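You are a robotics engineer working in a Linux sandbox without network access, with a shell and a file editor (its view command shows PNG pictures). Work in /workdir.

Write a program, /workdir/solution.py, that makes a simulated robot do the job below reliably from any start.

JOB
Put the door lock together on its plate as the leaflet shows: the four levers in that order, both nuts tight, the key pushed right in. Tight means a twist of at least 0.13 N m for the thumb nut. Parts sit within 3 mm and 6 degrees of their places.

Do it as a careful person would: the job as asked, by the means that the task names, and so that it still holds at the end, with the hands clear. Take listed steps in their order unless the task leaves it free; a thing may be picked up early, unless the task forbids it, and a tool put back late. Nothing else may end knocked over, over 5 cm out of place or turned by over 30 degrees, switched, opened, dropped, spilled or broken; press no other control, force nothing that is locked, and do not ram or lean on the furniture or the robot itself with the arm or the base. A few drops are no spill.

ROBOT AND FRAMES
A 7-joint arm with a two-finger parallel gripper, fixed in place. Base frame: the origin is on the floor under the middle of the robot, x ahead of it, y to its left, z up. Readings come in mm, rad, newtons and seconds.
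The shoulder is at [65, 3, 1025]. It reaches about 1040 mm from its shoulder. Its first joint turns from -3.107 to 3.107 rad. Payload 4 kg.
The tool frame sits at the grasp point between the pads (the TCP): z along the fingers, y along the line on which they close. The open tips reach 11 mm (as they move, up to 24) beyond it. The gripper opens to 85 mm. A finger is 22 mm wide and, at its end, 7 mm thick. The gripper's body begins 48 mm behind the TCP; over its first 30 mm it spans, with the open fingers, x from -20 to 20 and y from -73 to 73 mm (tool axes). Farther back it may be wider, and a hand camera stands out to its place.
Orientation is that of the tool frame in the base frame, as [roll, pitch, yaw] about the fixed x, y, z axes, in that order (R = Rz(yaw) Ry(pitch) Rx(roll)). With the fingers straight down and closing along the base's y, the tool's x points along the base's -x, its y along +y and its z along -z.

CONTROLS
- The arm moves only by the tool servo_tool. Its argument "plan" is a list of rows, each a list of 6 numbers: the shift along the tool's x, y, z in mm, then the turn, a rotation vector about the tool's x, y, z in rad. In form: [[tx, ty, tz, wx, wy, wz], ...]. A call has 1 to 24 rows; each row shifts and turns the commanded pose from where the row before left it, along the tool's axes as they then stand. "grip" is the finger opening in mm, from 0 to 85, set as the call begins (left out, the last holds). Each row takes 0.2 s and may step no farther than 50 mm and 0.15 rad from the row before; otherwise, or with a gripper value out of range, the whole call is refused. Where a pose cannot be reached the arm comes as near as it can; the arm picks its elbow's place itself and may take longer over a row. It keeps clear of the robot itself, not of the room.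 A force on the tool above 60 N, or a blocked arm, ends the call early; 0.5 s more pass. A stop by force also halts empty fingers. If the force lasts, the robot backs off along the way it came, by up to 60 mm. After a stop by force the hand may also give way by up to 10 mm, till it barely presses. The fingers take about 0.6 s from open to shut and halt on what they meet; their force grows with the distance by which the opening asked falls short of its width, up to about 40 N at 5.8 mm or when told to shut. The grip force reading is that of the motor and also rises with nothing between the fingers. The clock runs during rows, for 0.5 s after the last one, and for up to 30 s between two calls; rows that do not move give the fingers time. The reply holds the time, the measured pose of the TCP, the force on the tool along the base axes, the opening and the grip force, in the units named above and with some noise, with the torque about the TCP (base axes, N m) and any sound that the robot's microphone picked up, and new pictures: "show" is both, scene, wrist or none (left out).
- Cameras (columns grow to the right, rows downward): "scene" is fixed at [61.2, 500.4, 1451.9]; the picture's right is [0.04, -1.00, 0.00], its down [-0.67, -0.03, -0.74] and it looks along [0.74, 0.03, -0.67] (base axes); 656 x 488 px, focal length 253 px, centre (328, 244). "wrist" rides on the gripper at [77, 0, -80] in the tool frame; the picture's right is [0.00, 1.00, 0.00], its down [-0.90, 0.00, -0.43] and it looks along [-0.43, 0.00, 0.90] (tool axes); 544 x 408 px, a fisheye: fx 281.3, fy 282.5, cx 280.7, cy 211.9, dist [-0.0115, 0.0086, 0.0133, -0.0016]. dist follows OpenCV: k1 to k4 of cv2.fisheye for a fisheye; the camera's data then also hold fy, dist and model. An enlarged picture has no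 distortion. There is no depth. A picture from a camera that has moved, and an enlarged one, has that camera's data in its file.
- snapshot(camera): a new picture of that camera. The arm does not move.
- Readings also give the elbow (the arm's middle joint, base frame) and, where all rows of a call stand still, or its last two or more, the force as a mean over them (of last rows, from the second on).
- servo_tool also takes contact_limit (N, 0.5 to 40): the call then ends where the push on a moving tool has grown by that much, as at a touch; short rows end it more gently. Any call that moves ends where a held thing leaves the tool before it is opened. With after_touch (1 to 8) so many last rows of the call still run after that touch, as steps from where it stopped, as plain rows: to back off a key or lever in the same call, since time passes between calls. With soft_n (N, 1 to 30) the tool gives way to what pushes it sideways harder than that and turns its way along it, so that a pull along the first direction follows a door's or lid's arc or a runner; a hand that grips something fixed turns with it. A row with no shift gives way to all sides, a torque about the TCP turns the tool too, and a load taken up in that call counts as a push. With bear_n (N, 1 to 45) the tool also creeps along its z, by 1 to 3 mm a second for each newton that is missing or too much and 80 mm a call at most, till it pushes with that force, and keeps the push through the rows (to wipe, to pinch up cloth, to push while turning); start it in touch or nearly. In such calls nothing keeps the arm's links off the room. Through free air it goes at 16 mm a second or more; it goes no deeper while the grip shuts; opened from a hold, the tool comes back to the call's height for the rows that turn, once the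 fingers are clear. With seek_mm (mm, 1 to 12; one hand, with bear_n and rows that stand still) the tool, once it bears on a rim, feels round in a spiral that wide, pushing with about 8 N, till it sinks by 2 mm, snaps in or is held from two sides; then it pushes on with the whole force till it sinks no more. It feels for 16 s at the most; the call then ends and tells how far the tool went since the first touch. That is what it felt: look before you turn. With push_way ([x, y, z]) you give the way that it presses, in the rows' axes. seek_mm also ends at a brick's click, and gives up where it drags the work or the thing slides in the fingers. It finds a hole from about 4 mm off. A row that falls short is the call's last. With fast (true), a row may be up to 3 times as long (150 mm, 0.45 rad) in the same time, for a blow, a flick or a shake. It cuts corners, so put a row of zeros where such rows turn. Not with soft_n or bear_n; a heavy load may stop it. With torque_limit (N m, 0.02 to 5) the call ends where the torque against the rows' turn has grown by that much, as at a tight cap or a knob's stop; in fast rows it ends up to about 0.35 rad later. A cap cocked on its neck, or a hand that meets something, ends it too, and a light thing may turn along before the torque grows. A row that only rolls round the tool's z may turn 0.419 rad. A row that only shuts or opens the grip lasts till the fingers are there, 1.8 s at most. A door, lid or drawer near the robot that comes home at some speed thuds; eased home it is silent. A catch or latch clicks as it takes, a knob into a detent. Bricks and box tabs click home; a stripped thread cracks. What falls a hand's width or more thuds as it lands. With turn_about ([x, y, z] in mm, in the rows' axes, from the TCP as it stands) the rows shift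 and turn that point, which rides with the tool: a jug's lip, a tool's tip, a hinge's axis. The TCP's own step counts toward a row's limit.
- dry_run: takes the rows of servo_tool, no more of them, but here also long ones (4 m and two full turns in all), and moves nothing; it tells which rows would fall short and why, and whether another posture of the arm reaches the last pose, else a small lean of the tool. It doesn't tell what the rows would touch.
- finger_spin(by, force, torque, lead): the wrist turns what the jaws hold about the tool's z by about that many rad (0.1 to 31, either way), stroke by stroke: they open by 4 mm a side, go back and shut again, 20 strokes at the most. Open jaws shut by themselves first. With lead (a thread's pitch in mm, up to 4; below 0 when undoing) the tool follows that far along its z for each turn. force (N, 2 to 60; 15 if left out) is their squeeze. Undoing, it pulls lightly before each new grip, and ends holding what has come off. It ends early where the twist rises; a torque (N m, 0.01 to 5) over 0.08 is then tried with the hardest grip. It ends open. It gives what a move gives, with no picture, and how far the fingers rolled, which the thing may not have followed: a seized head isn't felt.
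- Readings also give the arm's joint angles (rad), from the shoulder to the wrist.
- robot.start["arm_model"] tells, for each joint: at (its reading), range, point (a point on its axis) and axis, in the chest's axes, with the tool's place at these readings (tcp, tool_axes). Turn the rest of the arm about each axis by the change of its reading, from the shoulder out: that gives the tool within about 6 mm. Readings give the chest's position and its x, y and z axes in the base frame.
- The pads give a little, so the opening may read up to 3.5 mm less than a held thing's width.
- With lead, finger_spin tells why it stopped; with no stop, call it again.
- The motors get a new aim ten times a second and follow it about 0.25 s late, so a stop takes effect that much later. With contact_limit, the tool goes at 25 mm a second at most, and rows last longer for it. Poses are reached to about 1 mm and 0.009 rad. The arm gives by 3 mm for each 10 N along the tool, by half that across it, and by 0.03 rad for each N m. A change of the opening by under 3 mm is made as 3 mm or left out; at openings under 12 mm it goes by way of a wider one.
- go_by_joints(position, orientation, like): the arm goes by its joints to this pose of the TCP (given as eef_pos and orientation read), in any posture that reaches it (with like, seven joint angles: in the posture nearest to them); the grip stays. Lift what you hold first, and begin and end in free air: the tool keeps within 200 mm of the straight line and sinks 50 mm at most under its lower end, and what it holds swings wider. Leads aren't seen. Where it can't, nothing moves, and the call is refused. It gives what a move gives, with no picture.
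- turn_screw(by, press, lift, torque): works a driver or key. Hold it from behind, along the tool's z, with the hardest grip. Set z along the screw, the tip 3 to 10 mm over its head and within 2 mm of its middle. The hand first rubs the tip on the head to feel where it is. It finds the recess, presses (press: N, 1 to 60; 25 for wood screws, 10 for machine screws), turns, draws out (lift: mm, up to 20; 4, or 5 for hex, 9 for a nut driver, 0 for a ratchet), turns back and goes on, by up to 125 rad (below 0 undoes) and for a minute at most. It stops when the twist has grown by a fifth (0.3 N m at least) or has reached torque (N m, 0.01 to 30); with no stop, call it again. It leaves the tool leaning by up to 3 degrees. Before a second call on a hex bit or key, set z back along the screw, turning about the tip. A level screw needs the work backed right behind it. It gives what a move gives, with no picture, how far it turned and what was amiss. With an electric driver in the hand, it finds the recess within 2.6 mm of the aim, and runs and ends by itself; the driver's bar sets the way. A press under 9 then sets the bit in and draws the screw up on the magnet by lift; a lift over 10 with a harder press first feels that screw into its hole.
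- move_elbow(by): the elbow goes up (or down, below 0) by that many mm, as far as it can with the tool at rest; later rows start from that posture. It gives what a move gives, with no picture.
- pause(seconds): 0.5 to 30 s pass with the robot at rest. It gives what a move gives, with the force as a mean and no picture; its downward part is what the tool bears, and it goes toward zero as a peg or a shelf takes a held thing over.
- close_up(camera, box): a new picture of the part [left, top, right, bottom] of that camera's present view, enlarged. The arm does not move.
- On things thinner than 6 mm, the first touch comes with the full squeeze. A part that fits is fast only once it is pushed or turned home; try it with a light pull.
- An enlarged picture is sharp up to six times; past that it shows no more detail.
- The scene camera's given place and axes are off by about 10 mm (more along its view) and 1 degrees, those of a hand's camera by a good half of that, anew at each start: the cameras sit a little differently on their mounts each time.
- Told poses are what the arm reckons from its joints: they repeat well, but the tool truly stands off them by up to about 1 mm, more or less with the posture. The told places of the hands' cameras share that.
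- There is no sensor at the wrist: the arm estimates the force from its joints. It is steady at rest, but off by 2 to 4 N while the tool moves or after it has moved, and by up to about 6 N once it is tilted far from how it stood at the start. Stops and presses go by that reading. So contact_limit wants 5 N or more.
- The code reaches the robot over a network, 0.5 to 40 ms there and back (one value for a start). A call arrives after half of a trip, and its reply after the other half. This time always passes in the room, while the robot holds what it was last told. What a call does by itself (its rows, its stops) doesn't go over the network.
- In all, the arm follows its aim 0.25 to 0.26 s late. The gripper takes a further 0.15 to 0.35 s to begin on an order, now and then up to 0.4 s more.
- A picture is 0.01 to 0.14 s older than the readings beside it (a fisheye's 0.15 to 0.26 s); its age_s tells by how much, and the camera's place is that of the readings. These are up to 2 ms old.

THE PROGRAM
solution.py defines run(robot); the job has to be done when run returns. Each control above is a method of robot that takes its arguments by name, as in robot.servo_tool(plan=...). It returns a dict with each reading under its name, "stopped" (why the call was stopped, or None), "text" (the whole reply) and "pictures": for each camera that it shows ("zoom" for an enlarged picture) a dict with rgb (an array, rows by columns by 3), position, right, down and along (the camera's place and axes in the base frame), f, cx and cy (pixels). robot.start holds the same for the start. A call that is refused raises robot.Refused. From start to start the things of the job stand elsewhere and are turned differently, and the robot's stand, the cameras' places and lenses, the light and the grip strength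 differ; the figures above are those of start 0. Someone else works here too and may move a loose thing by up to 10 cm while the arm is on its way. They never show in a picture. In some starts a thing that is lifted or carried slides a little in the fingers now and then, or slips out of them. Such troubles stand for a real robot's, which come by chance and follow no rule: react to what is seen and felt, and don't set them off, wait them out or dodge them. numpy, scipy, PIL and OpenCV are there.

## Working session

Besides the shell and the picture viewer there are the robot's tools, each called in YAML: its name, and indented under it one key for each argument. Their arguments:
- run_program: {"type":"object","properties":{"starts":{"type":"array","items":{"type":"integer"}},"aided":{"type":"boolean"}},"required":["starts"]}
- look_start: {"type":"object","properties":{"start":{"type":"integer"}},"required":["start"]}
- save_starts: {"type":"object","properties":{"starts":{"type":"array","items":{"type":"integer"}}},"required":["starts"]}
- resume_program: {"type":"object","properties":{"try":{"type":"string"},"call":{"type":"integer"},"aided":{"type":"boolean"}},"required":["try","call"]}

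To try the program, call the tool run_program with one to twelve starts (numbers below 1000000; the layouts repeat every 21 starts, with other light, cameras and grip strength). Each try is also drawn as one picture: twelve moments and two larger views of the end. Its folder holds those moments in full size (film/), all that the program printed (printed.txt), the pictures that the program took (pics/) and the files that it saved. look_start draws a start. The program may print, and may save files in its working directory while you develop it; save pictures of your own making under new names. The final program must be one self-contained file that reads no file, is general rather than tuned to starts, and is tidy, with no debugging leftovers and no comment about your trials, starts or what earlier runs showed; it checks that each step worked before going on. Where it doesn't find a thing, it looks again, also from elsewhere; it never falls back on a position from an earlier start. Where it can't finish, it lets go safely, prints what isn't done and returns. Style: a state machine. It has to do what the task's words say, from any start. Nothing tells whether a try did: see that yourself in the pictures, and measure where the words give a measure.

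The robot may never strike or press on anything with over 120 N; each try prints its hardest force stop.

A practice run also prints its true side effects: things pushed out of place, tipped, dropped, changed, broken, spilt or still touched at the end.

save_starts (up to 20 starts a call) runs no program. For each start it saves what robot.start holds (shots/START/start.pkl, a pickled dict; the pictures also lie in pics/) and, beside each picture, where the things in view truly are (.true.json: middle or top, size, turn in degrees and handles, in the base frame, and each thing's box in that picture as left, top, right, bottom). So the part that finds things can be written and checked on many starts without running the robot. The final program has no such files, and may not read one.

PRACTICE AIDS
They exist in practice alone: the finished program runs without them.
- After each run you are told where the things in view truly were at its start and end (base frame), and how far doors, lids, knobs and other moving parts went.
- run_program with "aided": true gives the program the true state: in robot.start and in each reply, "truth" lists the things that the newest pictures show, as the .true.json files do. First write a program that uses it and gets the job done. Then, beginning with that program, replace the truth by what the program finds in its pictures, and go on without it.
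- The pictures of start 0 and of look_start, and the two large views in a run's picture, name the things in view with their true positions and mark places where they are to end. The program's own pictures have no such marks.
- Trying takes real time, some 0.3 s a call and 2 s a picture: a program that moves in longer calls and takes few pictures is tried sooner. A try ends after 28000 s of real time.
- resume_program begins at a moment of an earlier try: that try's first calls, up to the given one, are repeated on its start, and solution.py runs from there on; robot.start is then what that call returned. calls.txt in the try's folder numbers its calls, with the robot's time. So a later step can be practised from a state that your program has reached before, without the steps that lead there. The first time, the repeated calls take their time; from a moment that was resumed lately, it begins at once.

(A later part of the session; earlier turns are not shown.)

```bash
cd /workdir && cat src/c_vision.py
```

```text
# -------------------------------------------------------------------------------------------- seeing

class Picture:
    """A picture of the hand camera, with the tool's pose and the fingers' opening at that moment."""

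    def __init__(self, data, tool, opening, mount):
        self.data, self.tool, self.opening, self.mount = data, tool, opening, mount
        self.rgb = np.ascontiguousarray(data['rgb'])
        self.size = np.array(self.rgb.shape[1::-1])
        self.image = cv2.GaussianBlur(np.sqrt(self.rgb.astype(np.float32) * 255), (0, 0), 0.8)
        self.hand = (fingers(opening).grown(0.8) + WRIST.part(slice(0, 1))).at(tool)

    @property
    def camera(self):
        return self.tool @ self.mount

    def project(self, points, camera=None):
        """Pixels of points in the base frame."""
        camera = self.camera if camera is None else camera
        local = (points - camera[:3, 3]) @ camera[:3, :3]
        data = self.data
        if data.get('model') == 'fisheye':
            radius = np.maximum(np.hypot(local[..., 0], local[..., 1]), 1e-9)
            angle = np.minimum(np.arctan2(radius, local[..., 2]), 1.6)
            scale = angle * np.polyval(np.r_[np.array(data['dist'])[::-1], 1], angle ** 2) / radius
        else:
            scale = 1 / np.maximum(local[..., 2], 1.0)
        return local[..., :2] * scale[..., None] * (data['f'], data.get('fy', data['f'])) + (data['cx'], data['cy'])

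    def inside(self, pixels, border=3):
        within = ((pixels > border) & (pixels < self.size - 1 - border)).all(-1)
        if self.data.get('model') == 'fisheye':
            within &= np.linalg.norm(pixels - (self.data['cx'], self.data['cy']), axis=-1) < 1.05 * self.data['f']
        return within

    def shows(self, points, blockers=Boxes()):
        return self.inside(self.project(points)) & ~(self.hand + blockers).hide(self.camera[:3, 3], points)

    def pixels_per_mm(self, point):
        return self.data['f'] / np.linalg.norm(point - self.camera[:3, 3])

    def edges_of(self, shape, pose, blockers):
        """The shape's edges that should show here, in the shape's own frame."""
        eye = carry(inverse(pose), self.camera[:3, 3])
        points, tangents, outward, outline = shape.edges(eye)
        shown = self.shows(carry(pose, points), blockers) & ~shape.solid.grown(-0.7).hide(eye, points + 0.5 * outward)
        return points[shown], tangents[shown], outward[shown], outline[shown]

    def normals(self, points, tangents):
        pixels = self.project(points)
        way = unit(self.project(points + 0.1 * tangents) - pixels)
        return pixels, np.stack([-way[..., 1], way[..., 0]], -1)

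    def nearest_edges(self, pixels, normals, span):
        """How far along each normal the clearest edge lies, and whether there is one."""
        steps = np.arange(-span - 1, span + 1.01, 0.5)
        profile = sample(self.image, pixels[:, None] + steps[:, None] * normals[:, None])
        slope = np.linalg.norm(profile[:, 2:] - profile[:, :-2], axis=2)
        peaks = (slope[:, 1:-1] >= slope[:, :-2]) & (slope[:, 1:-1] >= slope[:, 2:])
        best = (peaks * np.sqrt(slope[:, 1:-1]) * (1 - 0.6 * (steps[2:-2] / (span + 1)) ** 2)).argmax(1)
        rows = np.arange(len(pixels))
        before, peak, after = (slope[rows, best + k] for k in range(3))
        offset = steps[best + 2] + 0.25 * np.clip((before - after) / np.minimum(before - 2 * peak + after, -1e-6), -2, 2)
        return offset, peaks[rows, best] & (peak > 3.0)

    def edge_maps(self, zoom):
        """How clearly an edge across each of eight directions shows near each pixel of a smaller copy."""
        image = cv2.resize(self.image, None, fx=zoom, fy=zoom, interpolation=cv2.INTER_AREA)
        dx, dy = cv2.Sobel(image, -1, 1, 0, scale=0.125), cv2.Sobel(image, -1, 0, 1, scale=0.125)
        xx, xy, yy = (dx * dx).sum(2), (dx * dy).sum(2), (dy * dy).sum(2)
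        maps = []
        for angle in np.arange(8) * np.pi / 8:
            c, s = np.cos(angle), np.sin(angle)
            power = np.maximum(c * c * xx + 2 * c * s * xy + s * s * yy, 0).astype(np.float32)
            clear = power / (power + 16) * (power / (xx + yy + 1e-6)) ** 3
            maps.append(cv2.GaussianBlur(cv2.dilate(clear, np.ones((2, 2), np.uint8)), (0, 0), 0.8))
        return np.array(maps)

    def search(self, shape, poses, radius, blockers=Boxes()):
        """Slides each pose over its level plane to where the picture's edges suit it best; gives (score, pose) for each."""
        zoom = min(1.0, 1.3 / self.pixels_per_mm(poses[0][:3, 3]))
        reach = int(np.ceil(radius * 1.3))
        maps = np.pad(self.edge_maps(zoom), ((0, 0), (reach, reach + 1), (reach, reach + 1)))
        windows = np.lib.stride_tricks.sliding_window_view(maps, (2 * reach + 1,) * 2, axis=(1, 2))
        found = []
        for pose in poses:
            points, tangents, _, outline = self.edges_of(shape, pose, blockers)
            if outline.sum() < 12:
                found.append((0.0, pose))
                continue
            pixels, normals = self.normals(carry(pose, points[outline]), tangents[outline] @ pose[:3, :3].T)
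            way = np.round(np.arctan2(normals[:, 1], normals[:, 0]) * 8 / np.pi).astype(int) % 8
            columns, rows = np.round((pixels + 0.5) * zoom).astype(int).T
            scores = windows[way, rows, columns].mean(0)
            best = np.array(np.unravel_index(scores.argmax(), scores.shape))[::-1] - reach
            middle = carry(pose, points.mean(0))
            slopes = (self.project(middle + np.eye(3)[:2]) - self.project(middle)) * zoom
            found.append((float(scores.max()), shift(*np.linalg.solve(slopes.T, best)) @ pose))
        return found


def best_of(scored):
    return max(scored, key=lambda item: item[0])


def sample(image, pixels):
    pixels = pixels.astype(np.float32)
    return cv2.remap(image, pixels[..., 0], pixels[..., 1], cv2.INTER_LINEAR, borderMode=cv2.BORDER_REPLICATE)


def fit_edges(shape, pictures, poses_at, prior, spans, blockers=Boxes(), start=None):
    """Moves a shape until its edges lie on those of the pictures.

    poses_at(x) gives the shape's pose for each picture and the camera's mount, for unknowns x that are expected
    within prior of zero.  Returns x and the share of the shape's outline that was found in place, with a little
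    more for its inner edges.
    """
    x, share = np.zeros(len(prior)) if start is None else start, 0.0
    for span in spans:
        poses, mount = poses_at(x)
        matches, weight, outlines = [], [], []
        for index, (picture, pose) in enumerate(zip(pictures, poses)):
            picture.mount = mount
            points, tangents, _, outline = picture.edges_of(shape, pose, blockers)
            if len(points):
                scale = picture.pixels_per_mm(pose[:3, 3])
                pixels, normals = picture.normals(carry(pose, points), tangents @ pose[:3, :3].T)
                offset, found = picture.nearest_edges(pixels, normals, max(1.5, span * scale))
                matches.append((index, points, pixels + offset[:, None] * normals, normals / scale))
                weight.extend(found * np.where(outline, 1.0, 0.5))
                outlines.extend(outline)
        if sum(outlines) < 20:
            return x, 0.0

        def misses(x):
            poses, mount = poses_at(x)
            return np.concatenate([((pictures[i].project(carry(poses[i], points), pictures[i].tool @ mount) - targets)
                                    * normals).sum(1) for i, points, targets, normals in matches])

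        weight, miss, step = np.array(weight), misses(x), np.zeros(len(x))
        slopes = np.stack([(misses(x + nudge) - miss) / 1e-3 for nudge in np.diag(prior * 1e-3)], 1)
        for _ in range(6):
            trust = weight / (1 + ((miss + slopes @ step) / max(0.12, span / 4)) ** 2) / 0.6 ** 2
            step = -np.linalg.solve(slopes.T @ (slopes * trust[:, None]) + np.eye(len(x)),
                                    slopes.T @ (miss * trust) + x / prior)
        x = x + step * prior
        placed, outlines = (np.abs(miss + slopes @ step) < max(0.3, span / 2)) & (weight > 0), np.array(outlines)
        share = placed[outlines].mean() + 0.15 * placed[~outlines].sum() / max((~outlines).sum(), 15)
    return x, share


def fit_pose(shape, pictures, pose, prior, spans=(2.5, 2.0, 1.5, 1.0, 0.6, 0.5), blockers=Boxes(), pivot=None):
    """The shape's pose near the given one, and how well it fits.

    prior holds the expected errors in mm and degrees, in the pivot's axes or else in the shape's own.  As the arm's
    told pose is a little off in each posture, every further picture may be shifted slightly against the first.
    """
    mount, pivot = pictures[0].mount, pose @ shift(*shape.points.mean(0)) if pivot is None else pivot
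    prior = np.r_[prior[:3], np.radians(prior[3:]), np.full(3 * len(pictures) - 3, 0.4)]

    def poses_at(x):
        first = pivot @ twist(x[:6]) @ inverse(pivot) @ pose
        return [first] + [shift(*offset) @ first for offset in x[6:].reshape(-1, 3)], mount

    x, share = fit_edges(shape, pictures, poses_at, prior, spans, blockers)
    return poses_at(x)[0][0], share


class TopView:
    """A picture laid flat on a level plane: frame is the plane's pose, area its x and y ranges."""

    def __init__(self, picture, frame, area, scale, blockers=Boxes()):
        self.frame, self.area, self.scale, self.eye = frame, area, scale, picture.camera[:3, 3]
        x, y = np.meshgrid(np.arange(area[0], area[1], 1 / scale), np.arange(area[2], area[3], 1 / scale))
        points = carry(frame, np.stack([x, y, 0 * x], -1))
        self.rgb = sample(picture.rgb, picture.project(points)).astype(np.float32)
        sparse = points[::4, ::4]
        shown = picture.shows(sparse.reshape(-1, 3), blockers + picture.hand.grown(1.5)).reshape(sparse.shape[:2])
        self.valid = np.repeat(np.repeat(shown, 4, 0), 4, 1)[:x.shape[0], :x.shape[1]].astype(np.float32)

    def stamp(self, outlines, degrees, size, grow=0.0):
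        """A mask of the first outline less the others, turned about its origin."""
        masks = []
        for outline in outlines:
            points = np.asarray(outline) @ turn('z', degrees)[:2, :2].T * self.scale + size
            masks.append(cv2.fillPoly(np.zeros((2 * size + 1,) * 2, np.uint8), [np.round(points * 16).astype(np.int32)], 1, shift=4))
        mask = masks[0] * (sum(masks[1:]) == 0)
        disc = cv2.getStructuringElement(cv2.MORPH_ELLIPSE, (2 * int(round(abs(grow) * self.scale)) + 1,) * 2)
        return (cv2.dilate if grow > 0 else cv2.erode)(mask.astype(np.uint8), disc).astype(np.float32)

    def mean_under(self, values, mask):
        """The mean of the values under the mask at each place, and the share of the mask that is in view."""
        seen = cv2.filter2D(self.valid, -1, mask, borderType=cv2.BORDER_CONSTANT)
        total = cv2.filter2D(values * self.valid, -1, mask, borderType=cv2.BORDER_CONSTANT)
        return total / np.maximum(seen, 1), seen / mask.sum()

    def peaks(self, scores, angles, least, apart, most):
        """The best places of a score map, as (score, pose)."""
        found, scores = [], scores.copy()
        while len(found) < most and scores.max() > least:
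            row, column = np.unravel_index(scores.argmax(), scores.shape)
            place = shift(self.area[0] + column / self.scale, self.area[2] + row / self.scale)
            found.append((float(scores[row, column]), self.frame @ place @ turn('z', angles[row, column])))
            cv2.circle(scores, (int(column), int(row)), int(apart * self.scale), -1, -1)
        return found


def plate_candidates(picture, height):
    """Places where a grey rectangle of the plate's size lies within a wooden frame, the likeliest first."""
    view = TopView(picture, shift(z=height), (-500, 950, -950, 950), 0.4)
    grey = np.clip(np.log((view.rgb[..., 2] + 4) / (view.rgb[..., 0] + 4)), -1, 0.4)
    steel, board = [rounded(-64, 64, 34, 1)], [rounded(-82, 82, 50, 1), rounded(-67, 67, 37, 1)]
    scores, angles = np.full(grey.shape, -1, np.float32), np.zeros(grey.shape)
    for degrees in range(0, 180, 6):
        score, seen = 0, 1
        for sign, mask in ((1, view.stamp(steel, degrees, 42, -3)), (-1, view.stamp(board, degrees, 42))):
            mean, share = view.mean_under(grey, mask)
            score = score + sign * mean - np.sqrt(np.maximum(view.mean_under(grey ** 2, mask)[0] - mean ** 2, 0))
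            seen = np.minimum(seen, share)
        better = (score > scores) & (seen > 0.6)
        scores[better], angles[better] = score[better], degrees
    return view.peaks(scores, angles, 0.15, 80, 3)


def tint(rgb):
    """Red against green, blue against green, and brightness, as logarithms."""
    red, green, blue = np.moveaxis(np.log(rgb + 4.0), -1, 0)
    return np.stack([red - green, blue - green, green], -1)


def part_candidates(picture, lock, kinds):
    """Places that have a kind's colour, against the bench's wood, in the kind's outline: (score, kind, pose)."""
    level, eye = 12, carry(inverse(lock), picture.camera[:3, 3])
    bench = eye[:2, None] + (np.array(BENCH_TOP) - eye[:2, None]) * (1 - level / (eye[2] - BENCH))
    view = TopView(picture, raised(lock, BENCH + level), bench.ravel(), 0.5)
    if not view.valid.any():
        return []
    tints = tint(view.rgb)
    tints -= np.median(tints[view.valid > 0], 0)
    found = []
    for kind in kinds:
        likeness = (view.valid / (1 + (((tints - kind.tint) / kind.spread) ** 2).sum(2) ** 2)).astype(np.float32)
        scores, angles = np.zeros(likeness.shape, np.float32), np.zeros(likeness.shape)
        size = int((np.abs(kind.outline).max() + 22) * view.scale)
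        for degrees in [0] if kind.is_round else range(0, 180, 10):
            inner = view.stamp([kind.outline], degrees, size, -2)
            outer = view.stamp([kind.outline], degrees, size, 14) - view.stamp([kind.outline], degrees, size, 6)
            score = cv2.filter2D(likeness, -1, inner / inner.sum() - outer / outer.sum(), borderType=cv2.BORDER_CONSTANT)
            angles[score > scores] = degrees
            scores = np.maximum(score, scores)
        peaks = view.peaks(scores, angles, 0.25, np.abs(kind.outline).max() + 10, 8 if kind.is_round else 3)
        found += [(score, kind, pose) for score, pose in peaks]
    return found


def locate(kind, pictures, guesses, radius, blockers, prior=(3, 3, 3, 12, 8, 4)):
    """The pose near one of the guesses that suits the pictures best, as (share, pose)."""
    searches = [picture.search(kind.shape, guesses, radius, blockers) for picture in pictures]
    fits = []
    tried = []
    for found in sorted(zip(*searches), key=lambda found: -sum(score for score, _ in found)):
        pose = found[0][1]
        if len(tried) == 6 or any(np.linalg.norm(untwist(inverse(other) @ pose)[3:]) < 0.14 for other in tried):
            continue
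        tried.append(pose)
        middle = carry(pose, kind.middle)
        normal, target = 1e-3 * np.eye(3), 1e-3 * middle
        for picture, (_, seen) in zip(pictures, found):
            ray = unit(carry(seen, kind.middle) - picture.camera[:3, 3])
            across = np.eye(3) - np.outer(ray, ray)
            normal, target = normal + across, target + across @ picture.camera[:3, 3]
        pose = shift(*(np.linalg.solve(normal, target) - middle)) @ pose
        pose, share = fit_pose(kind.shape, pictures, pose, prior, blockers=blockers)
        fits.append((share - 0.08 * (pose[2, 2] < 0.7), pose))
    return best_of(fits)
```

```bash
cd /workdir && cat src/d_parts.py src/e_arm.py
```

```text
# ----------------------------------------------------------------------------------------- the parts

Grasp = collections.namedtuple('Grasp', 'cost pose width')
Step = collections.namedtuple('Step', 'name kind seat hover lifts')
TILTS = (0, 10, -10, 20, -20, 30, -30, 40, -40, 50, -50)
EVERY_WAY = range(0, 360, 15)


def pinches(cost, centre, width, side, yaws, lowest, tilts=TILTS, offsets=(0,)):
    """Grasps whose pads close on a point of a part, in the part's frame; the more they cover, the less they cost.

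    side holds half the length, the bottom and the top of the face that the part offers to a pad, yaws the ways
    that the tool may face with their costs, and lowest the heights that the fingertips may reach down to.
    """
    across, back = np.meshgrid(np.arange(-10.75, 11, 0.5), np.arange(0.25, 36, 0.5))
    pad = np.c_[across.ravel(), np.zeros(across.size), finger_reach(width) - back.ravel()]
    sure = (np.abs(across.ravel()) < 10) & (back.ravel() > 0.5)
    grasps = []
    for tilt, (rank, low), offset in itertools.product(tilts, enumerate(lowest), offsets):
        pose = turn('y', tilt) @ DOWN
        x, _, z = carry(pose, pad).T
        rise = low + 0.3 - z.min()
        level = (z + rise > side[1]) & (z + rise < side[2])
        pose[:3, 3] = offset - x[level].mean(), 0, rise
        area = (level & sure & (np.abs(x + pose[0, 3]) < side[0])).sum() / 4
        grasps += [Grasp(cost + extra + abs(tilt) / 10 + rank / 2 + abs(offset) / 6 + 50 / area,
                         shift(*centre) @ turn('z', yaw) @ pose, width) for yaw, extra in yaws if area > 3]
    return grasps


class Kind:
    """A sort of part: how it looks, how it may lie and how it may be taken.

    tint is its colour against the bench's, outline its rough shape from above, and rests holds the turns
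    in which it may lie, the usual one first.
    """

    def __init__(self, name, shape, tint, spread, outline, grasps, rests=(np.eye(4),), is_round=False):
        self.name, self.shape, self.tint, self.spread, self.outline = name, shape, tint, spread, outline
        self.grasps = sorted(grasps, key=lambda grasp: grasp.cost)
        self.rests, self.is_round = rests, is_round
        self.slides = not is_round and name != 'key'
        corners = shape.boxes.corners()
        self.middle = (corners.min(0) + corners.max(0)) / 2

    def guesses(self, place, yaw, floor):
        """Poses in which the part may lie over this place."""
        poses = []
        for index, rest in enumerate(self.rests):
            yaws = yaw + np.add.outer((0, 180), (0, -5, 5, -10, 10)).ravel()
            for angle in (range(0, 360, 15) if index else [yaw]) if self.is_round else yaws:
                pose = shift(*place[:2]) @ turn('z', angle) @ rest @ shift(*-self.middle)
                poses.append(raised(pose, floor - self.shape.boxes.at(pose).corners()[:, 2].min()))
        return poses


class Thing:
    """A part and where it is."""

    def __init__(self, kind, pose, share=1.0):
        self.kind, self.pose, self.share = kind, pose, share

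    @property
    def boxes(self):
        return self.kind.shape.boxes.at(self.pose)

    @property
    def middle(self):
        return carry(self.pose, self.kind.middle)


def lever(name, belly, gate, tint, spread):
    both, ends, depths = ((0, 0), (180, 0)), ((90, 0), (-90, 0)), (-2, -1.2, -0.5, 0.3)
    grasps = []
    for cost, place in ((0, 34), (1, 29), (1, 39), (2, 24), (2, 44), (3, 8), (4, 3), (3, 59), (4, 62)):
        bulge = belly * (20 < place < 48)
        grasps += pinches(cost, (place, -bulge / 2), 21 + bulge, (8, 0, 3), both, depths, TILTS[:7])
    grasps += pinches(3, (27.5, 0), 75, (4, 0, 3), ends, (-4, -2.8, -1.7, -0.6, -0.1), range(-40, 41, 5), (0, 2, -2, 4, -4))
    return Kind(name, lever_shape(belly, gate), tint, spread, rounded(-37, 37, 11, 3), grasps,
                [turn(*lean) for lean in (('x', 0), ('x', 27), ('x', -27), ('y', 10), ('y', -10), ('x', 180))])


def bolt():
    both, ends = ((180, 0), (0, 1.5)), ((90, 0), (-90, 0))
    grasps = pinches(2, (90, 0), 36, (10, 5, 13), ends, (5, 7), TILTS[:7], (0, 6, -6))
    for cost, place, top in ((0, 64, 4), (0.5, 72, 13), (1, 84, 13), (1.5, 98, 13), (3, 45, 4)):
        grasps += pinches(cost, (place, 0), 20.8, (10, 0, top), both, (0.7, -0.5) if top == 4 else (1.5, 4), TILTS[:7])
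    return Kind('bolt', bolt_shape(), (-0.14, 0.34, 0.25), (0.15, 0.16, 0.8), rounded(-60, 60, 10.5, 1), grasps)


def cover():
    grasps = [grasp for x in (0, 15, -15, 30, -30)
              for grasp in pinches(abs(x) / 12, (x, 0), 58, (20, 0, 25), ((0, 0), (180, 0)), (6, 13), TILTS)]
    return Kind('cover', cover_shape(), (-0.72, 0.1, -0.65), (0.25, 0.25, 0.7), rounded(-57, 57, 29, 3), grasps)


def sleeve():
    grasps = pinches(0, (0, 0), 14, (3, 0, 22), [(yaw, 0) for yaw in EVERY_WAY], (7, 3, 12))
    return Kind('sleeve', sleeve_shape(), (0.04, -0.5, -0.1), (0.09, 0.28, 1.2), circle(0, 0, 8), grasps,
                (np.eye(4), turn('y', 90)), True)


def nut():
    grasps = pinches(0, (0, 0), 19, (3, 0, 13.5), [(yaw, 0) for yaw in EVERY_WAY], (2.5, 5))
    return Kind('nut', nut_shape(), (0.03, -0.4, 0.15), (0.09, 0.22, 1.0), circle(0, 0, 10), grasps,
                (np.eye(4), turn('y', 90)), True)


def key():
    grasps = pinches(0, (0, 0), 3.4, (10, 43, 67), ((0, 0), (180, 0)), (46,), TILTS[:7])
    grasps += pinches(3, (0, 0), 26, (2, 50, 58), ((90, 0), (-90, 0)), (46, 42))
    return Kind('key', key_shape(), (-0.14, 0.34, 0.2), (0.15, 0.2, 0.9), circle(0, 0, 7), grasps)


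BOLT, COVER, SLEEVE, NUT, KEY = bolt(), cover(), sleeve(), nut(), key()
LEVERS = (lever('brass lever', 2, 45.1, (0.03, -0.4, 0.05), (0.08, 0.17, 0.7)),
          lever('blued lever', 5, 45.7, (-0.52, 0.85, -0.45), (0.25, 0.3, 0.9)),
          lever('copper lever', 4, 46.3, (0.48, -0.4, -0.5), (0.17, 0.25, 0.8)),
          lever('black lever', 3, 46.9, (-0.15, 0.35, -1.0), (0.15, 0.2, 0.5)))
KINDS = (BOLT, COVER) + LEVERS + (NUT, SLEEVE, KEY)
SIDES = ('left', 'right')
STEPS = ([Step('bolt', BOLT, shift(*PINS[0][:2]), 27, (0.5, 7))]
         + [Step(kind.name, kind, shift(*PINS[0][:2], height), 27 - height, (1, 16.5 - height))
            for height, kind in zip((4, 7, 10, 13), LEVERS)]
         + [Step(side + ' sleeve', SLEEVE, shift(*stud), 41, (1, 8)) for side, stud in zip(SIDES, STUDS)]
         + [Step('cover', COVER, shift(), 41, (0.3, 3))]
         + [Step(side + ' nut', NUT, shift(*stud, 25), 16, (3, 4)) for side, stud in zip(SIDES, STUDS)]
         + [Step('key', KEY, shift(*BUSH, 1.5), 31, (2, 3))])


# ------------------------------------------------------------------------------------------- the arm

STILL = [0.0] * 6


class Trouble(Exception):
    """A step did not go as planned."""


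class Arm:
    """Moves the tool, takes pictures, and knows which poses the arm reaches with its elbow up."""

    def __init__(self, robot):
        self.robot = robot
        self.note(robot.start)
        data = robot.start['pictures']['wrist']
        camera = shift(*data['position'])
        camera[:3, :3] = Rotation.from_matrix(np.c_[data['right'], data['down'], data['along']]).as_matrix()
        self.told_mount = self.mount = inverse(self.pose) @ camera
        self.lens = data
        model = robot.start['arm_model']
        points = np.array(model['point']) + robot.start['chest position']
        self.shoulder = np.r_[points[0, :2], points[1, 2]]
        self.upper, self.fore = np.linalg.norm(points[3] - points[1]), np.linalg.norm(points[5] - points[3])
        self.hand = np.linalg.norm(np.array(model['tcp']) + robot.start['chest position'] - points[5])
        self.limits = np.array(model['range'])

    def rest(self):
        """The arm lags behind its aim and pictures behind the readings, so it has to have stood still for a moment."""
        if not self.rested:
            self.note(self.robot.pause(seconds=1.0))
            self.rested = True

    def note(self, reply):
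        self.reply, self.rested = reply, False
        self.pose = shift(*reply['eef_pos'])
        self.pose[:3, :3] = Rotation.from_euler('xyz', reply['orientation']).as_matrix()
        self.opening = float(np.clip(reply['grip_width'], 0, 85))
        return reply

    def joints_for(self, pose, spare=0.1):
        """Joint angles with the elbow up, or None where they don't leave this much to spare."""
        wrist = pose[:3, 3] - self.hand * pose[:3, 2] - self.shoulder
        distance = np.linalg.norm(wrist)
        bend = (distance ** 2 - self.upper ** 2 - self.fore ** 2) / (2 * self.upper * self.fore)
        if not np.cos(self.limits[3, 1] - 0.05 - spare) < bend < np.cos(0.28 + spare):
            return None
        elbow, base = np.arccos(bend), np.arctan2(wrist[1], wrist[0])
        lean = np.arccos(wrist[2] / distance) - np.arctan2(self.fore * np.sin(elbow), self.upper + self.fore * bend)
        rest = (turn('y', -np.degrees(lean + elbow)) @ turn('z', -np.degrees(base)) @ pose @ turn('z', 180))[:3, :3]
        joints = np.array([base, lean, 0, elbow, -np.arctan2(rest[1, 2], rest[0, 2]), np.arccos(np.clip(rest[2, 2], -1, 1)),
                           -np.arctan2(rest[2, 1], -rest[2, 0])])
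        within = (np.abs(joints) < self.limits[:, 1] - spare)[[0, 1, 5]].all()
        return joints if within and joints[5] * np.cos(joints[4]) > -0.15 - (0.1 - spare) else None

    def at_ease(self, pose):
        """Whether the arm reaches the pose with its wrist well bent."""
        joints = self.joints_for(pose)
        return joints is not None and joints[5] * np.cos(joints[4]) > 0.15

    def contorted(self):
        joints = self.reply['joint angles']
        return joints[1] < 0 or abs(joints[2]) > 1.1 or self.at_ease(self.pose) and (joints[5] < 0 or abs(joints[4]) > 2.2)

    def bearing(self, point):
        return np.degrees(np.arctan2(*(point - self.shoulder)[1::-1]))

    def turn_to(self, goal):
        """By how many degrees the tool has to swivel to get to this pose, the way round that its last joint allows."""
        joints = self.reply['joint angles']
        sides = [self.bearing(pose[:3, 3] - self.hand * pose[:3, 2]) for pose in (self.pose, goal)]
        wound = sides[0] + np.degrees(joints[6] + joints[4] * np.cos(joints[5]))
        return sides[1] + wrap(swivel(goal) - sides[1]) - wound - wrap(swivel(self.pose) - wound)

    def follow(self, poses, **options):
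        """Runs through the poses and comes to rest; says whether something stopped the arm."""
        rows = [untwist(inverse(a) @ b).tolist() for a, b in zip([self.pose] + poses, poses)]
        rows += [] if 'contact_limit' in options else [STILL] * 6
        for first in range(0, len(rows), 24):
            if self.note(self.robot.servo_tool(plan=rows[first:first + 24], **options))['stopped']:
                return True
        self.rested = 'contact_limit' not in options
        return False

    def move(self, goal, step=20.0, **options):
        self.rest()
        return self.follow(line(self.pose, goal, step), **options)

    def settle(self, goal):
        """Takes out what is left between the tool and its goal."""
        for _ in range(4):
            self.rest()
            error = untwist(inverse(self.pose) @ goal)
            if np.linalg.norm(error / (0.35, 0.35, 0.6, 0.007, 0.007, 0.007)) < 1:
                return
            if self.move(goal):
                raise Trouble('the arm was stopped')

    def grip(self, opening):
        self.note(self.robot.servo_tool(plan=[STILL] * 6, grip=float(opening)))
        self.rested = True

    def lookout(self, bearing):
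        """A pose in free air from which the camera looks out at this bearing."""
        return shift(*self.shoulder) @ turn('z', bearing) @ shift(340, 0, 20) @ turn('y', -40) @ DOWN

    def unwind(self):
        """Goes by the joints into the usual posture, at a lookout close by."""
        for side, ahead in itertools.product((0, 25, -25), (0, 60)):
            goal = self.lookout(self.bearing(self.pose[:3, 3]) + side) @ shift(z=ahead)
            angles = Rotation.from_matrix(goal[:3, :3]).as_euler('xyz')
            with contextlib.suppress(self.robot.Refused):
                self.note(self.robot.go_by_joints(position=goal[:3, 3].tolist(), orientation=angles.tolist(),
                                                  like=self.joints_for(goal).tolist()))
                return

    def raise_elbow(self):
        if abs(self.reply['joint angles'][2]) > 0.3:
            self.note(self.robot.move_elbow(by=120))

    def picture(self, data):
        camera = shift(*data['position'])
        camera[:3, :3] = Rotation.from_matrix(np.c_[data['right'], data['down'], data['along']]).as_matrix()
        return Picture(data, camera @ inverse(self.told_mount), self.opening, self.mount)

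    def snapshot(self):
        self.rest()
        return self.picture(self.robot.snapshot(camera='wrist')['pictures']['wrist'])

    def close_up(self, points):
        """An enlarged picture of the room that these points span."""
        self.rest()
        lens = Picture(self.lens, self.pose, self.opening, self.mount)
        pixels = np.clip(lens.project(points), 0, lens.size)
        half = min(max(np.ptp(pixels, axis=0).max() / 2 + 4, lens.size[0] / 12), 165)
        middle = (pixels.min(0) + pixels.max(0)) / 2
        box = np.r_[np.clip(middle - half, 0, lens.size - 40), np.clip(middle + half, 40, lens.size)]
        return self.picture(self.robot.close_up(camera='wrist', box=[int(side) for side in box])['pictures']['zoom'])
```

```bash
cd /workdir && cat src/f_bench.py
```

```text
# ----------------------------------------------------------------------- moving and looking at the bench

SIGHTS = ((0.3, 0.05), (-0.3, 0.5), (-0.3, 0.05), (0.3, 0.5), (0.0, 0.75), (0.6, 0.3), (-0.6, 0.3), (0.0, -0.3))
GOOD_FIT = 0.55


class Bench:
    """What is known of the bench, and how to move over it and look at it."""

    def __init__(self, arm):
        self.arm = arm
        self.lock, self.fixed = None, Boxes()
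        self.loose, self.built, self.carried = [], [], None

    def settle_on(self, lock):
        self.lock, self.fixed = lock, (furniture() + PLATE.boxes).at(lock)

    def obstacles(self, without=None):
        return sum((thing.boxes for thing in self.loose + self.built if thing is not without), self.fixed)

    def blockers(self, without=None):
        return self.obstacles(without).grown(-1.5)

    def body(self):
        """All that moves with the tool, in the tool's frame."""
        return fingers(self.arm.opening) + WRIST + (self.carried.boxes if self.carried else Boxes())

    def clearance(self, pose, body, obstacles, spare=0.1):
        return -np.inf if self.arm.joints_for(pose, spare) is None else body.at(pose).gap(obstacles)

    def route(self, goal, step, margin=8.0):
        """The poses along the shortest of a few ways that keep clear of everything, also of parts that were moved."""
        arm, start, body, obstacles = self.arm, self.arm.pose, self.body(), self.obstacles()
        ends = [(pose, body.at(pose).gap(obstacles) - 0.5) for pose in (start, goal)]
        strays = Boxes.of((*BENCH_TOP[0], *BENCH_TOP[1], BENCH, BENCH + 22)).at(self.lock)
        way_round = arm.turn_to(goal)

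        def clear(poses, obstacles, growth):
            return all(self.clearance(pose, body, obstacles, 0.0)
                       >= min([margin] + [least + growth * np.linalg.norm(pose[:3, 3] - end[:3, 3]) for end, least in ends])
                       for pose in poses[::-1])

        def exits(end):
            home = unit((arm.shoulder - end[:3, 3]) * (1, 1, 0))
            poses = [end] + [raised(end, height) for height in (20, 40, 65, 95, 130)]
            poses += [end @ shift(z=-back) for back in (30, 60, 100, 150)]
            poses += [shift(*(home * back)) @ raised(end, height) for back, height in ((60, 30), (100, 80), (150, 150))]
            return [pose for pose in poses if clear(line(end, pose, 12), obstacles, 0)]

        ways = [[start, a, b, goal] for a, b in itertools.product(exits(start), exits(goal))]
        ways.sort(key=lambda way: np.linalg.norm(np.diff([pose[:3, 3] for pose in way], axis=0), axis=1).sum())
        for _, a, b, _ in ways:
            if clear(line(a, b, 12, way_round), obstacles + strays, 0.3):
                return line(start, a, step) * (a is not start) + line(a, b, step, way_round) + line(b, goal, step) * (b is not goal)
        raise Trouble('there is no free way')

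    def travel(self, goal):
        arm, step = self.arm, 18 if self.carried else 30
        arm.raise_elbow()
        arm.rest()
        if arm.contorted():
            note('UNWIND', arm.reply['joint angles'])
            arm.follow(self.route(shift(*(arm.lookout(arm.bearing(arm.pose[:3, 3])) - arm.pose)[:3, 3]) @ arm.pose, step))
            arm.unwind()
            arm.rest()
        if arm.follow(self.route(goal, step)):
            raise Trouble('the arm was stopped on its way')
        if np.linalg.norm(arm.pose[:3, 3] - goal[:3, 3]) > 6:
            raise Trouble('the arm fell short')

    def viewpoint(self, target, sight, distance, yaws=None):
        """A tool pose from which the camera sees the target along this sight, which is given in the lock's frame."""
        arm, body, obstacles = self.arm, self.body(), self.obstacles()
        sight = self.lock[:3, :3] @ unit(np.r_[sight, -1.0])
        present = heading(arm.pose) - heading(self.lock)
        yaws = yaws or sorted(range(0, 360, 30), key=lambda yaw: abs(wrap(yaw - present)))
        for share, yaw in itertools.product((0, 0.5, 1, 1.5), yaws):
            pose = (twist(share * untwist(swing(-UP, sight))) @ turn('z', heading(self.lock)) @ turn('x', 12 * share ** 2)
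                    @ turn('z', yaw) @ DOWN)
            pose[:3, 3] = target - distance * sight - pose[:3, :3] @ arm.mount[:3, 3]
            x, y, z = sight @ pose[:3, :3]
            if -0.1 < -x / z < 0.5 and abs(y / z) < 0.5 and arm.at_ease(pose) and self.clearance(pose, body, obstacles) > 15:
                return pose
        return None

    def scan(self):
        """Looks round from where the arm stands and brings the list of loose parts up to date."""
        picture = self.arm.snapshot()
        kinds = [kind for kind in KINDS if self.wanted(kind)]
        candidates = sorted(part_candidates(picture, self.lock, kinds), key=lambda item: (item[1].is_round, -item[0]))
        for thing in list(self.loose):
            if thing.kind is not KEY and self.in_plain_view(picture, thing) and not any(
                    kind is thing.kind and np.linalg.norm((pose[:3, 3] - thing.middle)[:2]) < 14 for _, kind, pose in candidates):
                self.loose.remove(thing)
        for _, kind, pose in candidates:
            spot = Boxes.of((-2, 2, -2, 2, -12, 12)).at(pose)
            known = [thing for thing in self.loose + self.built if thing.share > 0.75]
            if (angle_between(pose[:3, 3] - picture.camera[:3, 3], -UP) < 36
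                    and sum(thing.kind is kind and thing in self.loose for thing in known) < self.wanted(kind)
                    and all(spot.gap(thing.boxes) > 2 for thing in known)):
                self.examine(kind, kind.guesses(pose[:3, 3], heading(pose), self.lock[2, 3] + BENCH + (5 if kind in LEVERS else 1)))

    def in_plain_view(self, picture, thing):
        corners = thing.boxes.grown(2).corners()
        corners = corners[corners[:, 2] > thing.middle[2]]
        return (picture.shows(corners, self.blockers(thing)).all()
                and angle_between(thing.middle - picture.camera[:3, 3], -UP) < 32)

    def wanted(self, kind):
        """How many parts of this kind should lie about."""
        return sum(step.kind is kind for step in STEPS[len(self.built) + bool(self.carried):])

    def things(self, kind):
        return [thing for thing in self.loose if thing.kind is kind]

    def examine(self, kind, guesses):
        """Takes a close look at a place and notes the part if it is there."""
        picture = self.arm.close_up(Thing(kind, guesses[0]).boxes.grown(18).corners())
        share, pose = locate(kind, [picture], guesses, 14, self.blockers())
        thing = Thing(kind, pose, share)
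        note('examine', kind.name, share, self.show(pose), truth(kind, pose))
        keep('examine', kind, [picture], pose)
        rivals = [other for other in self.loose + self.built if thing.boxes.grown(-1.2).gap(other.boxes.grown(-1.2)) < 0
                  or other.kind is kind and np.linalg.norm(other.middle - thing.middle) < 10]
        if share > GOOD_FIT and all(other.share < share for other in rivals):
            self.loose = [other for other in self.loose if other not in rivals] + [thing]
            if len(self.things(kind)) > self.wanted(kind):
                self.loose.remove(min(self.things(kind), key=lambda other: other.share))

    def show(self, pose):
        local = inverse(self.lock) @ pose
        return np.r_[local[:3, 3], Rotation.from_matrix(local[:3, :3]).as_euler('xyz', degrees=True)].round(1)

    def measure(self, thing, guesses):
        """Finds a part's exact pose from two sides; says whether it is there."""
        kind, pictures, used = thing.kind, [], []
        outline = carry(thing.pose, kind.shape.points)
        for sight in SIGHTS:
            if len(used) == 2 or any(np.hypot(*np.subtract(sight, other)) < 0.44 for other in used):
                continue
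            pose = self.viewpoint(thing.middle, sight, 200)
            if pose is None or self.blockers(thing).hide((pose @ self.arm.mount)[:3, 3], outline).mean() > 0.6:
                continue
            self.travel(pose)
            pictures.append(self.arm.close_up(thing.boxes.grown(12).corners()))
            used.append(sight)
        if not pictures:
            raise Trouble(f'the {kind.name} cannot be looked at')
        share, pose = locate(kind, pictures, [thing.pose] + guesses, 12, self.blockers(thing))
        note('measure', kind.name, share, self.show(pose), used, truth(kind, pose))
        keep('measure', kind, pictures, pose)
        if share > GOOD_FIT:
            thing.pose, thing.share = self.grounded(kind, pose), share
        return share > GOOD_FIT

    def grounded(self, kind, pose):
        """The pose made exact where the part lies flat on the bench."""
        level = self.lock[2, 3] + BENCH
        if angle_between(pose[:3, 2], UP) < (6 if kind.is_round else 2.5):
            middle = carry(pose, kind.middle)
            if abs(middle[2] - kind.middle[2] - level) < 1.3:
                return shift(*middle[:2], level + kind.middle[2]) @ turn('z', heading(pose)) @ shift(*-kind.middle)
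        return pose
```

```bash
cd /workdir && cat src/g_job.py | head -270
```

```text
# ------------------------------------------------------------------------------------------- the job

SLIDES = sorted(itertools.product((0, 6, -6, 12, -12, 20, -20, 30, -30), (0, 4, -4, 8, -8), (0, 4, 8)),
                key=lambda slide: np.abs(slide) @ (0.4, 1, 1))
PATIENCE = 10
FAIR_GRASP = 7


class State(enum.Enum):
    FIND_PLATE = enum.auto()
    CALIBRATE = enum.auto()
    SURVEY = enum.auto()
    LOCATE = enum.auto()
    DRAG = enum.auto()
    PICK = enum.auto()
    SET_DOWN = enum.auto()
    ALIGN = enum.auto()
    INSERT = enum.auto()
    TIGHTEN = enum.auto()
    PRESS = enum.auto()
    RELEASE = enum.auto()
    CHECK = enum.auto()
    RECOVER = enum.auto()
    FINISH = enum.auto()
    DONE = enum.auto()


class Job:
    """The state machine; each state is a method that returns the next state."""

    def __init__(self, robot):
        self.robot, self.arm = robot, Arm(robot)
        self.bench = Bench(self.arm)
        self.part = self.plan = self.width = self.seat = self.lift = self.plate = self.tight = None
        self.visits = collections.Counter()

    def run(self, state=State.FIND_PLATE):
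        while state is not State.DONE:
            self.visits[state] += 1
            if self.visits[state] > PATIENCE:
                state = State.FINISH
            note('STATE', state.name, self)
            try:
                state = getattr(self, state.name.lower())()
            except (Trouble, self.robot.Refused) as trouble:
                print(f'{state.name.lower()}: {trouble}')
                state = State.RECOVER

    @property
    def step(self):
        return STEPS[len(self.bench.built)]

    # The plate and the camera

    def find_plate(self):
        arm = self.arm
        first = arm.bearing(arm.pose[:3, 3])
        if self.visits[State.FIND_PLATE] == 1:
            arm.unwind()
        for bearing in (0, 45, -45, 90, -90):
            arm.move(arm.lookout(first + bearing), 30)
            for _, pose in plate_candidates(arm.snapshot(), 763):
                if pose[:3, 1] @ (pose[:3, 3] - arm.shoulder) < 0:
                    pose = pose @ turn('z', 180)
                pose = pose @ shift(x=6)
                picture = arm.close_up(PLATE.boxes.at(pose).grown(30).corners())
                match, pose = best_of(picture.search(PLATE, [pose @ turn('z', a) for a in np.arange(-6, 7, 1.5)], 18))
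                if match > 0.55:
                    self.bench.settle_on(pose)
                    return State.CALIBRATE
        raise Trouble('the plate is not to be seen')

    def calibrate(self):
        """Finds the plate's pose and the camera's mount together, from views all round."""
        arm, bench = self.arm, self.bench
        pictures, x, share, rough = [], np.zeros(12), 0.0, bench.lock
        prior = np.r_[10, 10, 8, 0.004, 0.004, 0.05, 4, 4, 8, 0.01, 0.01, 0.01]
        for yaw, front, side, distance in ((90, 5, 0, 250), (110, 28, 0, 210), (180, 5, 15, 200), (180, 5, -25, 190),
                                           (0, 5, 25, 190), (0, 5, -15, 200)):
            for outward in (0, 8, 16, 24):
                pose = bench.lock @ turn('x', front + outward) @ turn('y', side) @ turn('z', yaw) @ DOWN
                pose = pose @ shift(*(distance * unit(np.array([0.2, 0, -1])) - arm.mount[:3, 3]))
                if arm.at_ease(pose) and bench.clearance(pose, bench.body(), bench.obstacles()) > 15:
                    break
            else:
                continue
            bench.travel(pose)
            pictures.append(arm.close_up(PLATE.boxes.at(bench.lock).corners()))
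            if len(pictures) == 1:
                rough = best_of(pictures[0].search(PLATE, [rough @ turn('z', a) for a in np.arange(-6, 7, 1.5)], 30))[1]
            x, share = fit_edges(PLATE, pictures, lambda x: ([rough @ twist(x[:6])] * len(pictures), arm.told_mount @ twist(x[6:])),
                                 prior, (7, 5, 4, 3, 2, 1.5, 1, 0.6, 0.5), start=x)
            arm.mount = arm.told_mount @ twist(x[6:])
            lock = rough @ twist(x[:6])
            bench.settle_on(shift(*lock[:3, 3]) @ turn('z', heading(lock)))
        note('calibrated', len(pictures), share, bench.lock[:3, 3], x[6:9], np.degrees(x[3:5]))
        if len(pictures) < 3 or share < 0.55:
            raise Trouble('the pictures of the plate do not agree')
        return State.SURVEY

    # Finding and taking a part

    def survey(self):
        bench = self.bench
        for x in (290, 170, 50, -70, -185):
            pose = bench.viewpoint(carry(bench.lock, np.array([x, -50, BENCH])), (-0.05, 0.05), 300, (0, 180, 30, 150, 90))
            if pose is not None:
                bench.travel(pose)
                if x == 290 and bench.wanted(KEY) > len(bench.things(KEY)):
                    bench.examine(KEY, [bench.lock @ shift(*KEY_BLOCK)])
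                bench.scan()
        return State.LOCATE

    def locate(self):
        bench, kind = self.bench, self.step.kind
        if not bench.things(kind):
            print(f'locate: the {kind.name} is not to be seen')
            return State.SURVEY if self.visits[State.SURVEY] < 3 else State.FINISH
        seat = (bench.lock @ self.step.seat)[:3, 3]
        self.part = min(bench.things(kind), key=lambda thing: np.linalg.norm(thing.middle - seat))
        floor = self.part.boxes.corners()[:, 2].min()
        found = bench.measure(self.part, [] if kind is KEY else kind.guesses(self.part.middle, heading(self.part.pose), floor))
        if not found:
            print(f'locate: the {kind.name} is no longer in its place')
            bench.loose.remove(self.part)
        bench.scan()
        if self.part not in bench.loose:
            return State.LOCATE
        cost, *self.plan = self.choose_grasp(self.part)
        drag = self.choose_drag(self.part, cost) if cost > FAIR_GRASP and kind.slides and self.visits[State.DRAG] < 5 else None
        if not drag and cost == np.inf:
            raise Trouble(f'the {kind.name} cannot be reached')
        self.plan = drag or self.plan
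        note('plan', cost, bool(drag))
        return State.DRAG if drag else State.PICK

    def room_at(self, tool, width, obstacles):
        """The cost and the opening with which the hand can come to this pose and close, or None."""
        if any(self.arm.joints_for(tool @ shift(z=-back)) is None for back in (0, 55)):
            return None
        for cost, play, margin in ((0, 6, 3.0), (1, 4, 2.0), (3, 2.5, 0.8)):
            opening = min(85, max(width + 2 * play, 14))
            hand = padded_hand(opening, width, margin)
            if all(hand.at(tool @ shift(z=-back)).gap(obstacles) > 0 for back in (0, 25, 55)):
                return cost + 3 * (not self.arm.at_ease(tool)), opening
        return None

    def seating(self, held, width):
        """How a part held like this can go in: (cost, seat in the lock's frame, height to let go at), or None."""
        bench, step = self.bench, self.step
        hand, obstacles = padded_hand(min(85, max(width + 8, 15)), width, 0.8, 0.8), bench.obstacles(self.part)
        yaws = sorted(EVERY_WAY, key=lambda yaw: abs(wrap(yaw + heading(inverse(held)) - 90))) if step.kind.is_round else [0]
        for lift, yaw in itertools.product(np.arange(*step.lifts, 0.7), yaws):
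            seat = step.seat @ turn('z', yaw)
            tools = [bench.lock @ raised(seat, height) @ inverse(held) for height in (lift, step.hover)]
            if step.kind is NUT and angle_between(tools[0][:3, 2], -UP) > 6:
                return None
            if all(bench.clearance(tool, hand, obstacles) > 0 for tool in tools):
                return lift / 5, seat, lift
        return None

    def choose_grasp(self, part):
        """The best grasp and its opening; one with which the part can go straight in is much preferred."""
        obstacles, best = self.bench.obstacles(part), (np.inf, None, None)
        for grasp in part.kind.grasps:
            if grasp.cost >= best[0]:
                break
            room = self.room_at(part.pose @ grasp.pose, grasp.width, obstacles)
            if room and grasp.cost + room[0] < best[0]:
                seating = self.seating(inverse(grasp.pose), grasp.width)
                lean = angle_between((part.pose @ grasp.pose)[:3, 2], -UP)
                cost = grasp.cost + room[0] + lean / 30 + (seating[0] if seating else 8)
                best = min(best, (cost, grasp, room[1]), key=lambda item: item[0])
        return best

    def pressing(self, point, obstacles):
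        """Tool poses that set a corner of the shut fingertips on a point, the most upright first."""
        poses = []
        for lean, yaw in itertools.product((12, -12, 20, 25, 30, 35, 40), (-90, 90)):
            pose = turn('z', heading(self.bench.lock)) @ turn('x', lean) @ turn('z', yaw) @ DOWN
            corners = carry(pose, np.array([[side, 0, finger_reach(0)] for side in (-11, 11)]))
            poses.append(shift(*(point - corners[corners[:, 2].argmin()])) @ pose)
        return [pose for pose in poses if all(self.bench.clearance(raised(pose, height), SHUT_HAND, obstacles) > 0 for height in (0, 25))]

    def choose_drag(self, part, cost):
        """How to slide a part to where it is easier to take: the tool's pose on it and the shift, or None."""
        bench, obstacles, face = self.bench, self.bench.obstacles(part), part.boxes.part([0])
        half, normal = face.halves[0, 2], part.pose[:3, 2] * np.sign(part.pose[2, 2])
        supports = bench.fixed.grown((-2.5, 6, 0))
        limits = np.array(BENCH_TOP) + (30, 0)
        points = face.centres + (np.mgrid[-1:1:41j, -1:1:11j, :1].reshape(3, -1).T * (face.halves - 2.5)) @ face.axes[0].T
        floors = supports.floors(points)
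        floor = floors[points[:, 2] - half - floors < 5].max(initial=0)
        uphill = -normal * (1, 1, 0)
        aim = part.middle + (60 * uphill if angle_between(normal, UP) > 15 else -5 * bench.lock[:3, 1])
        point = min(points[abs(floors - floor) < 1], key=lambda point: np.linalg.norm(point - aim), default=aim)
        flat = shift(*point[:2], floor + half) @ swing(normal, UP) @ shift(*-point) @ part.pose
        walls = obstacles.part(obstacles.tops > floor + 1)
        tools = self.pressing(np.r_[point[:2], floor + 2 * half], obstacles)

        def awkwardness(move):
            moved = Thing(part.kind, shift(*move) @ flat)
            place, room = carry(inverse(bench.lock), moved.middle)[:2], moved.boxes.gap(walls, 15)
            outside = (place - np.clip(place, *limits.T)).any()
            return (max(place[1] - 15, 0) + 15 - room) / 5 + np.linalg.norm(move) / 100 + 50 * outside, room

        now, least = awkwardness(np.zeros(3))
        best = (min(cost, 60) + now - 1, None)
        for angle in range(0, 360, 10) if least > -1 else ():
            ends, free = [], tools
            for distance in range(5, 160, 5):
                move = distance * (bench.lock @ turn('z', angle))[:3, 0]
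                score, room = awkwardness(move)
                free = [tool for tool in free if bench.clearance(shift(*move) @ tool, SHUT_HAND, obstacles) > 0]
                if not free or room < min(least, 2) or abs(supports.floors((point + move)[None])[0] - floor) > 1:
                    break
                ends += [(-score, (free[0], move))] * (distance >= 20)
            if ends and -best_of(ends)[0] < min(best[0], now + 0.5):
                score, drag = best_of(ends)
                pose, part.pose = part.pose, shift(*drag[1]) @ flat
                best = min(best, (min(self.choose_grasp(part)[0], 60) - score, drag), key=lambda item: item[0])
                part.pose = pose
        return best[1]

    def still_there(self):
        """A last look at the part from close by, which also corrects its pose."""
        part = self.part
        picture = self.arm.close_up(part.boxes.grown(10).corners())
        share, pose = locate(part.kind, [picture], [part.pose], 4, self.bench.blockers(part), (1.5, 1.5, 0.2, 0.3, 0.3, 1))
        note('last look', share, untwist(inverse(part.pose) @ pose))
        keep('last', part.kind, [picture], pose)
        if share < 0.45:
            print(f'the {part.kind.name} has moved')
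            return False
        part.pose = pose
        return True

    def drag(self):
        """Presses the shut fingertips on the part and slides it along."""
        arm, bench, (tool, move) = self.arm, self.bench, self.plan
        note('drag', bench.show(tool), bench.lock[:3, :3].T @ move)
        arm.grip(0)
        bench.travel(raised(tool, 25))
        if not self.still_there():
            return State.LOCATE
        lead, tool = shift(*-3 * unit(move)), raised(tool, -3)
        if arm.move(lead @ raised(tool, 6), 3, contact_limit=12):
            raise Trouble('the fingers met something')
        stopped = arm.follow(line(arm.pose, tool, 1.5) + line(tool, shift(*move) @ tool, 4), contact_limit=30)
        note('dragged', stopped, arm.reply['contact_force'])
        keep('dragged', self.part.kind, [arm.close_up(self.part.boxes.at(shift(*move)).grown(20).corners())], shift(*move) @ self.part.pose)
        self.part.pose = shift(*((arm.pose - tool)[:3, 3] * (1, 1, 0))) @ self.part.pose
        arm.move(raised(arm.pose, 25), 4)
        return State.LOCATE

    def pick(self):
        arm, bench, part, (grasp, opening) = self.arm, self.bench, self.part, self.plan
        note('grasp', bench.show(bench.lock @ grasp.pose), grasp.width, opening)
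        arm.grip(opening)
        bench.travel(part.pose @ grasp.pose @ shift(z=-55))
        arm.move(part.pose @ grasp.pose @ shift(z=-30), 8)
        if not self.still_there():
            return State.LOCATE
        goal = part.pose @ grasp.pose
        if arm.move(goal, 4, contact_limit=12) and np.linalg.norm(arm.pose[:3, 3] - goal[:3, 3]) > 2:
            raise Trouble('the fingers met something')
        arm.settle(goal)
        note('at grasp', untwist(inverse(goal) @ arm.pose), arm.reply['contact_force'])
        arm.grip(grasp.width - 9 if grasp.width > 22 else 0)
        note('gripped', arm.opening, arm.reply['grip_force'], arm.reply['contact_force'])
```

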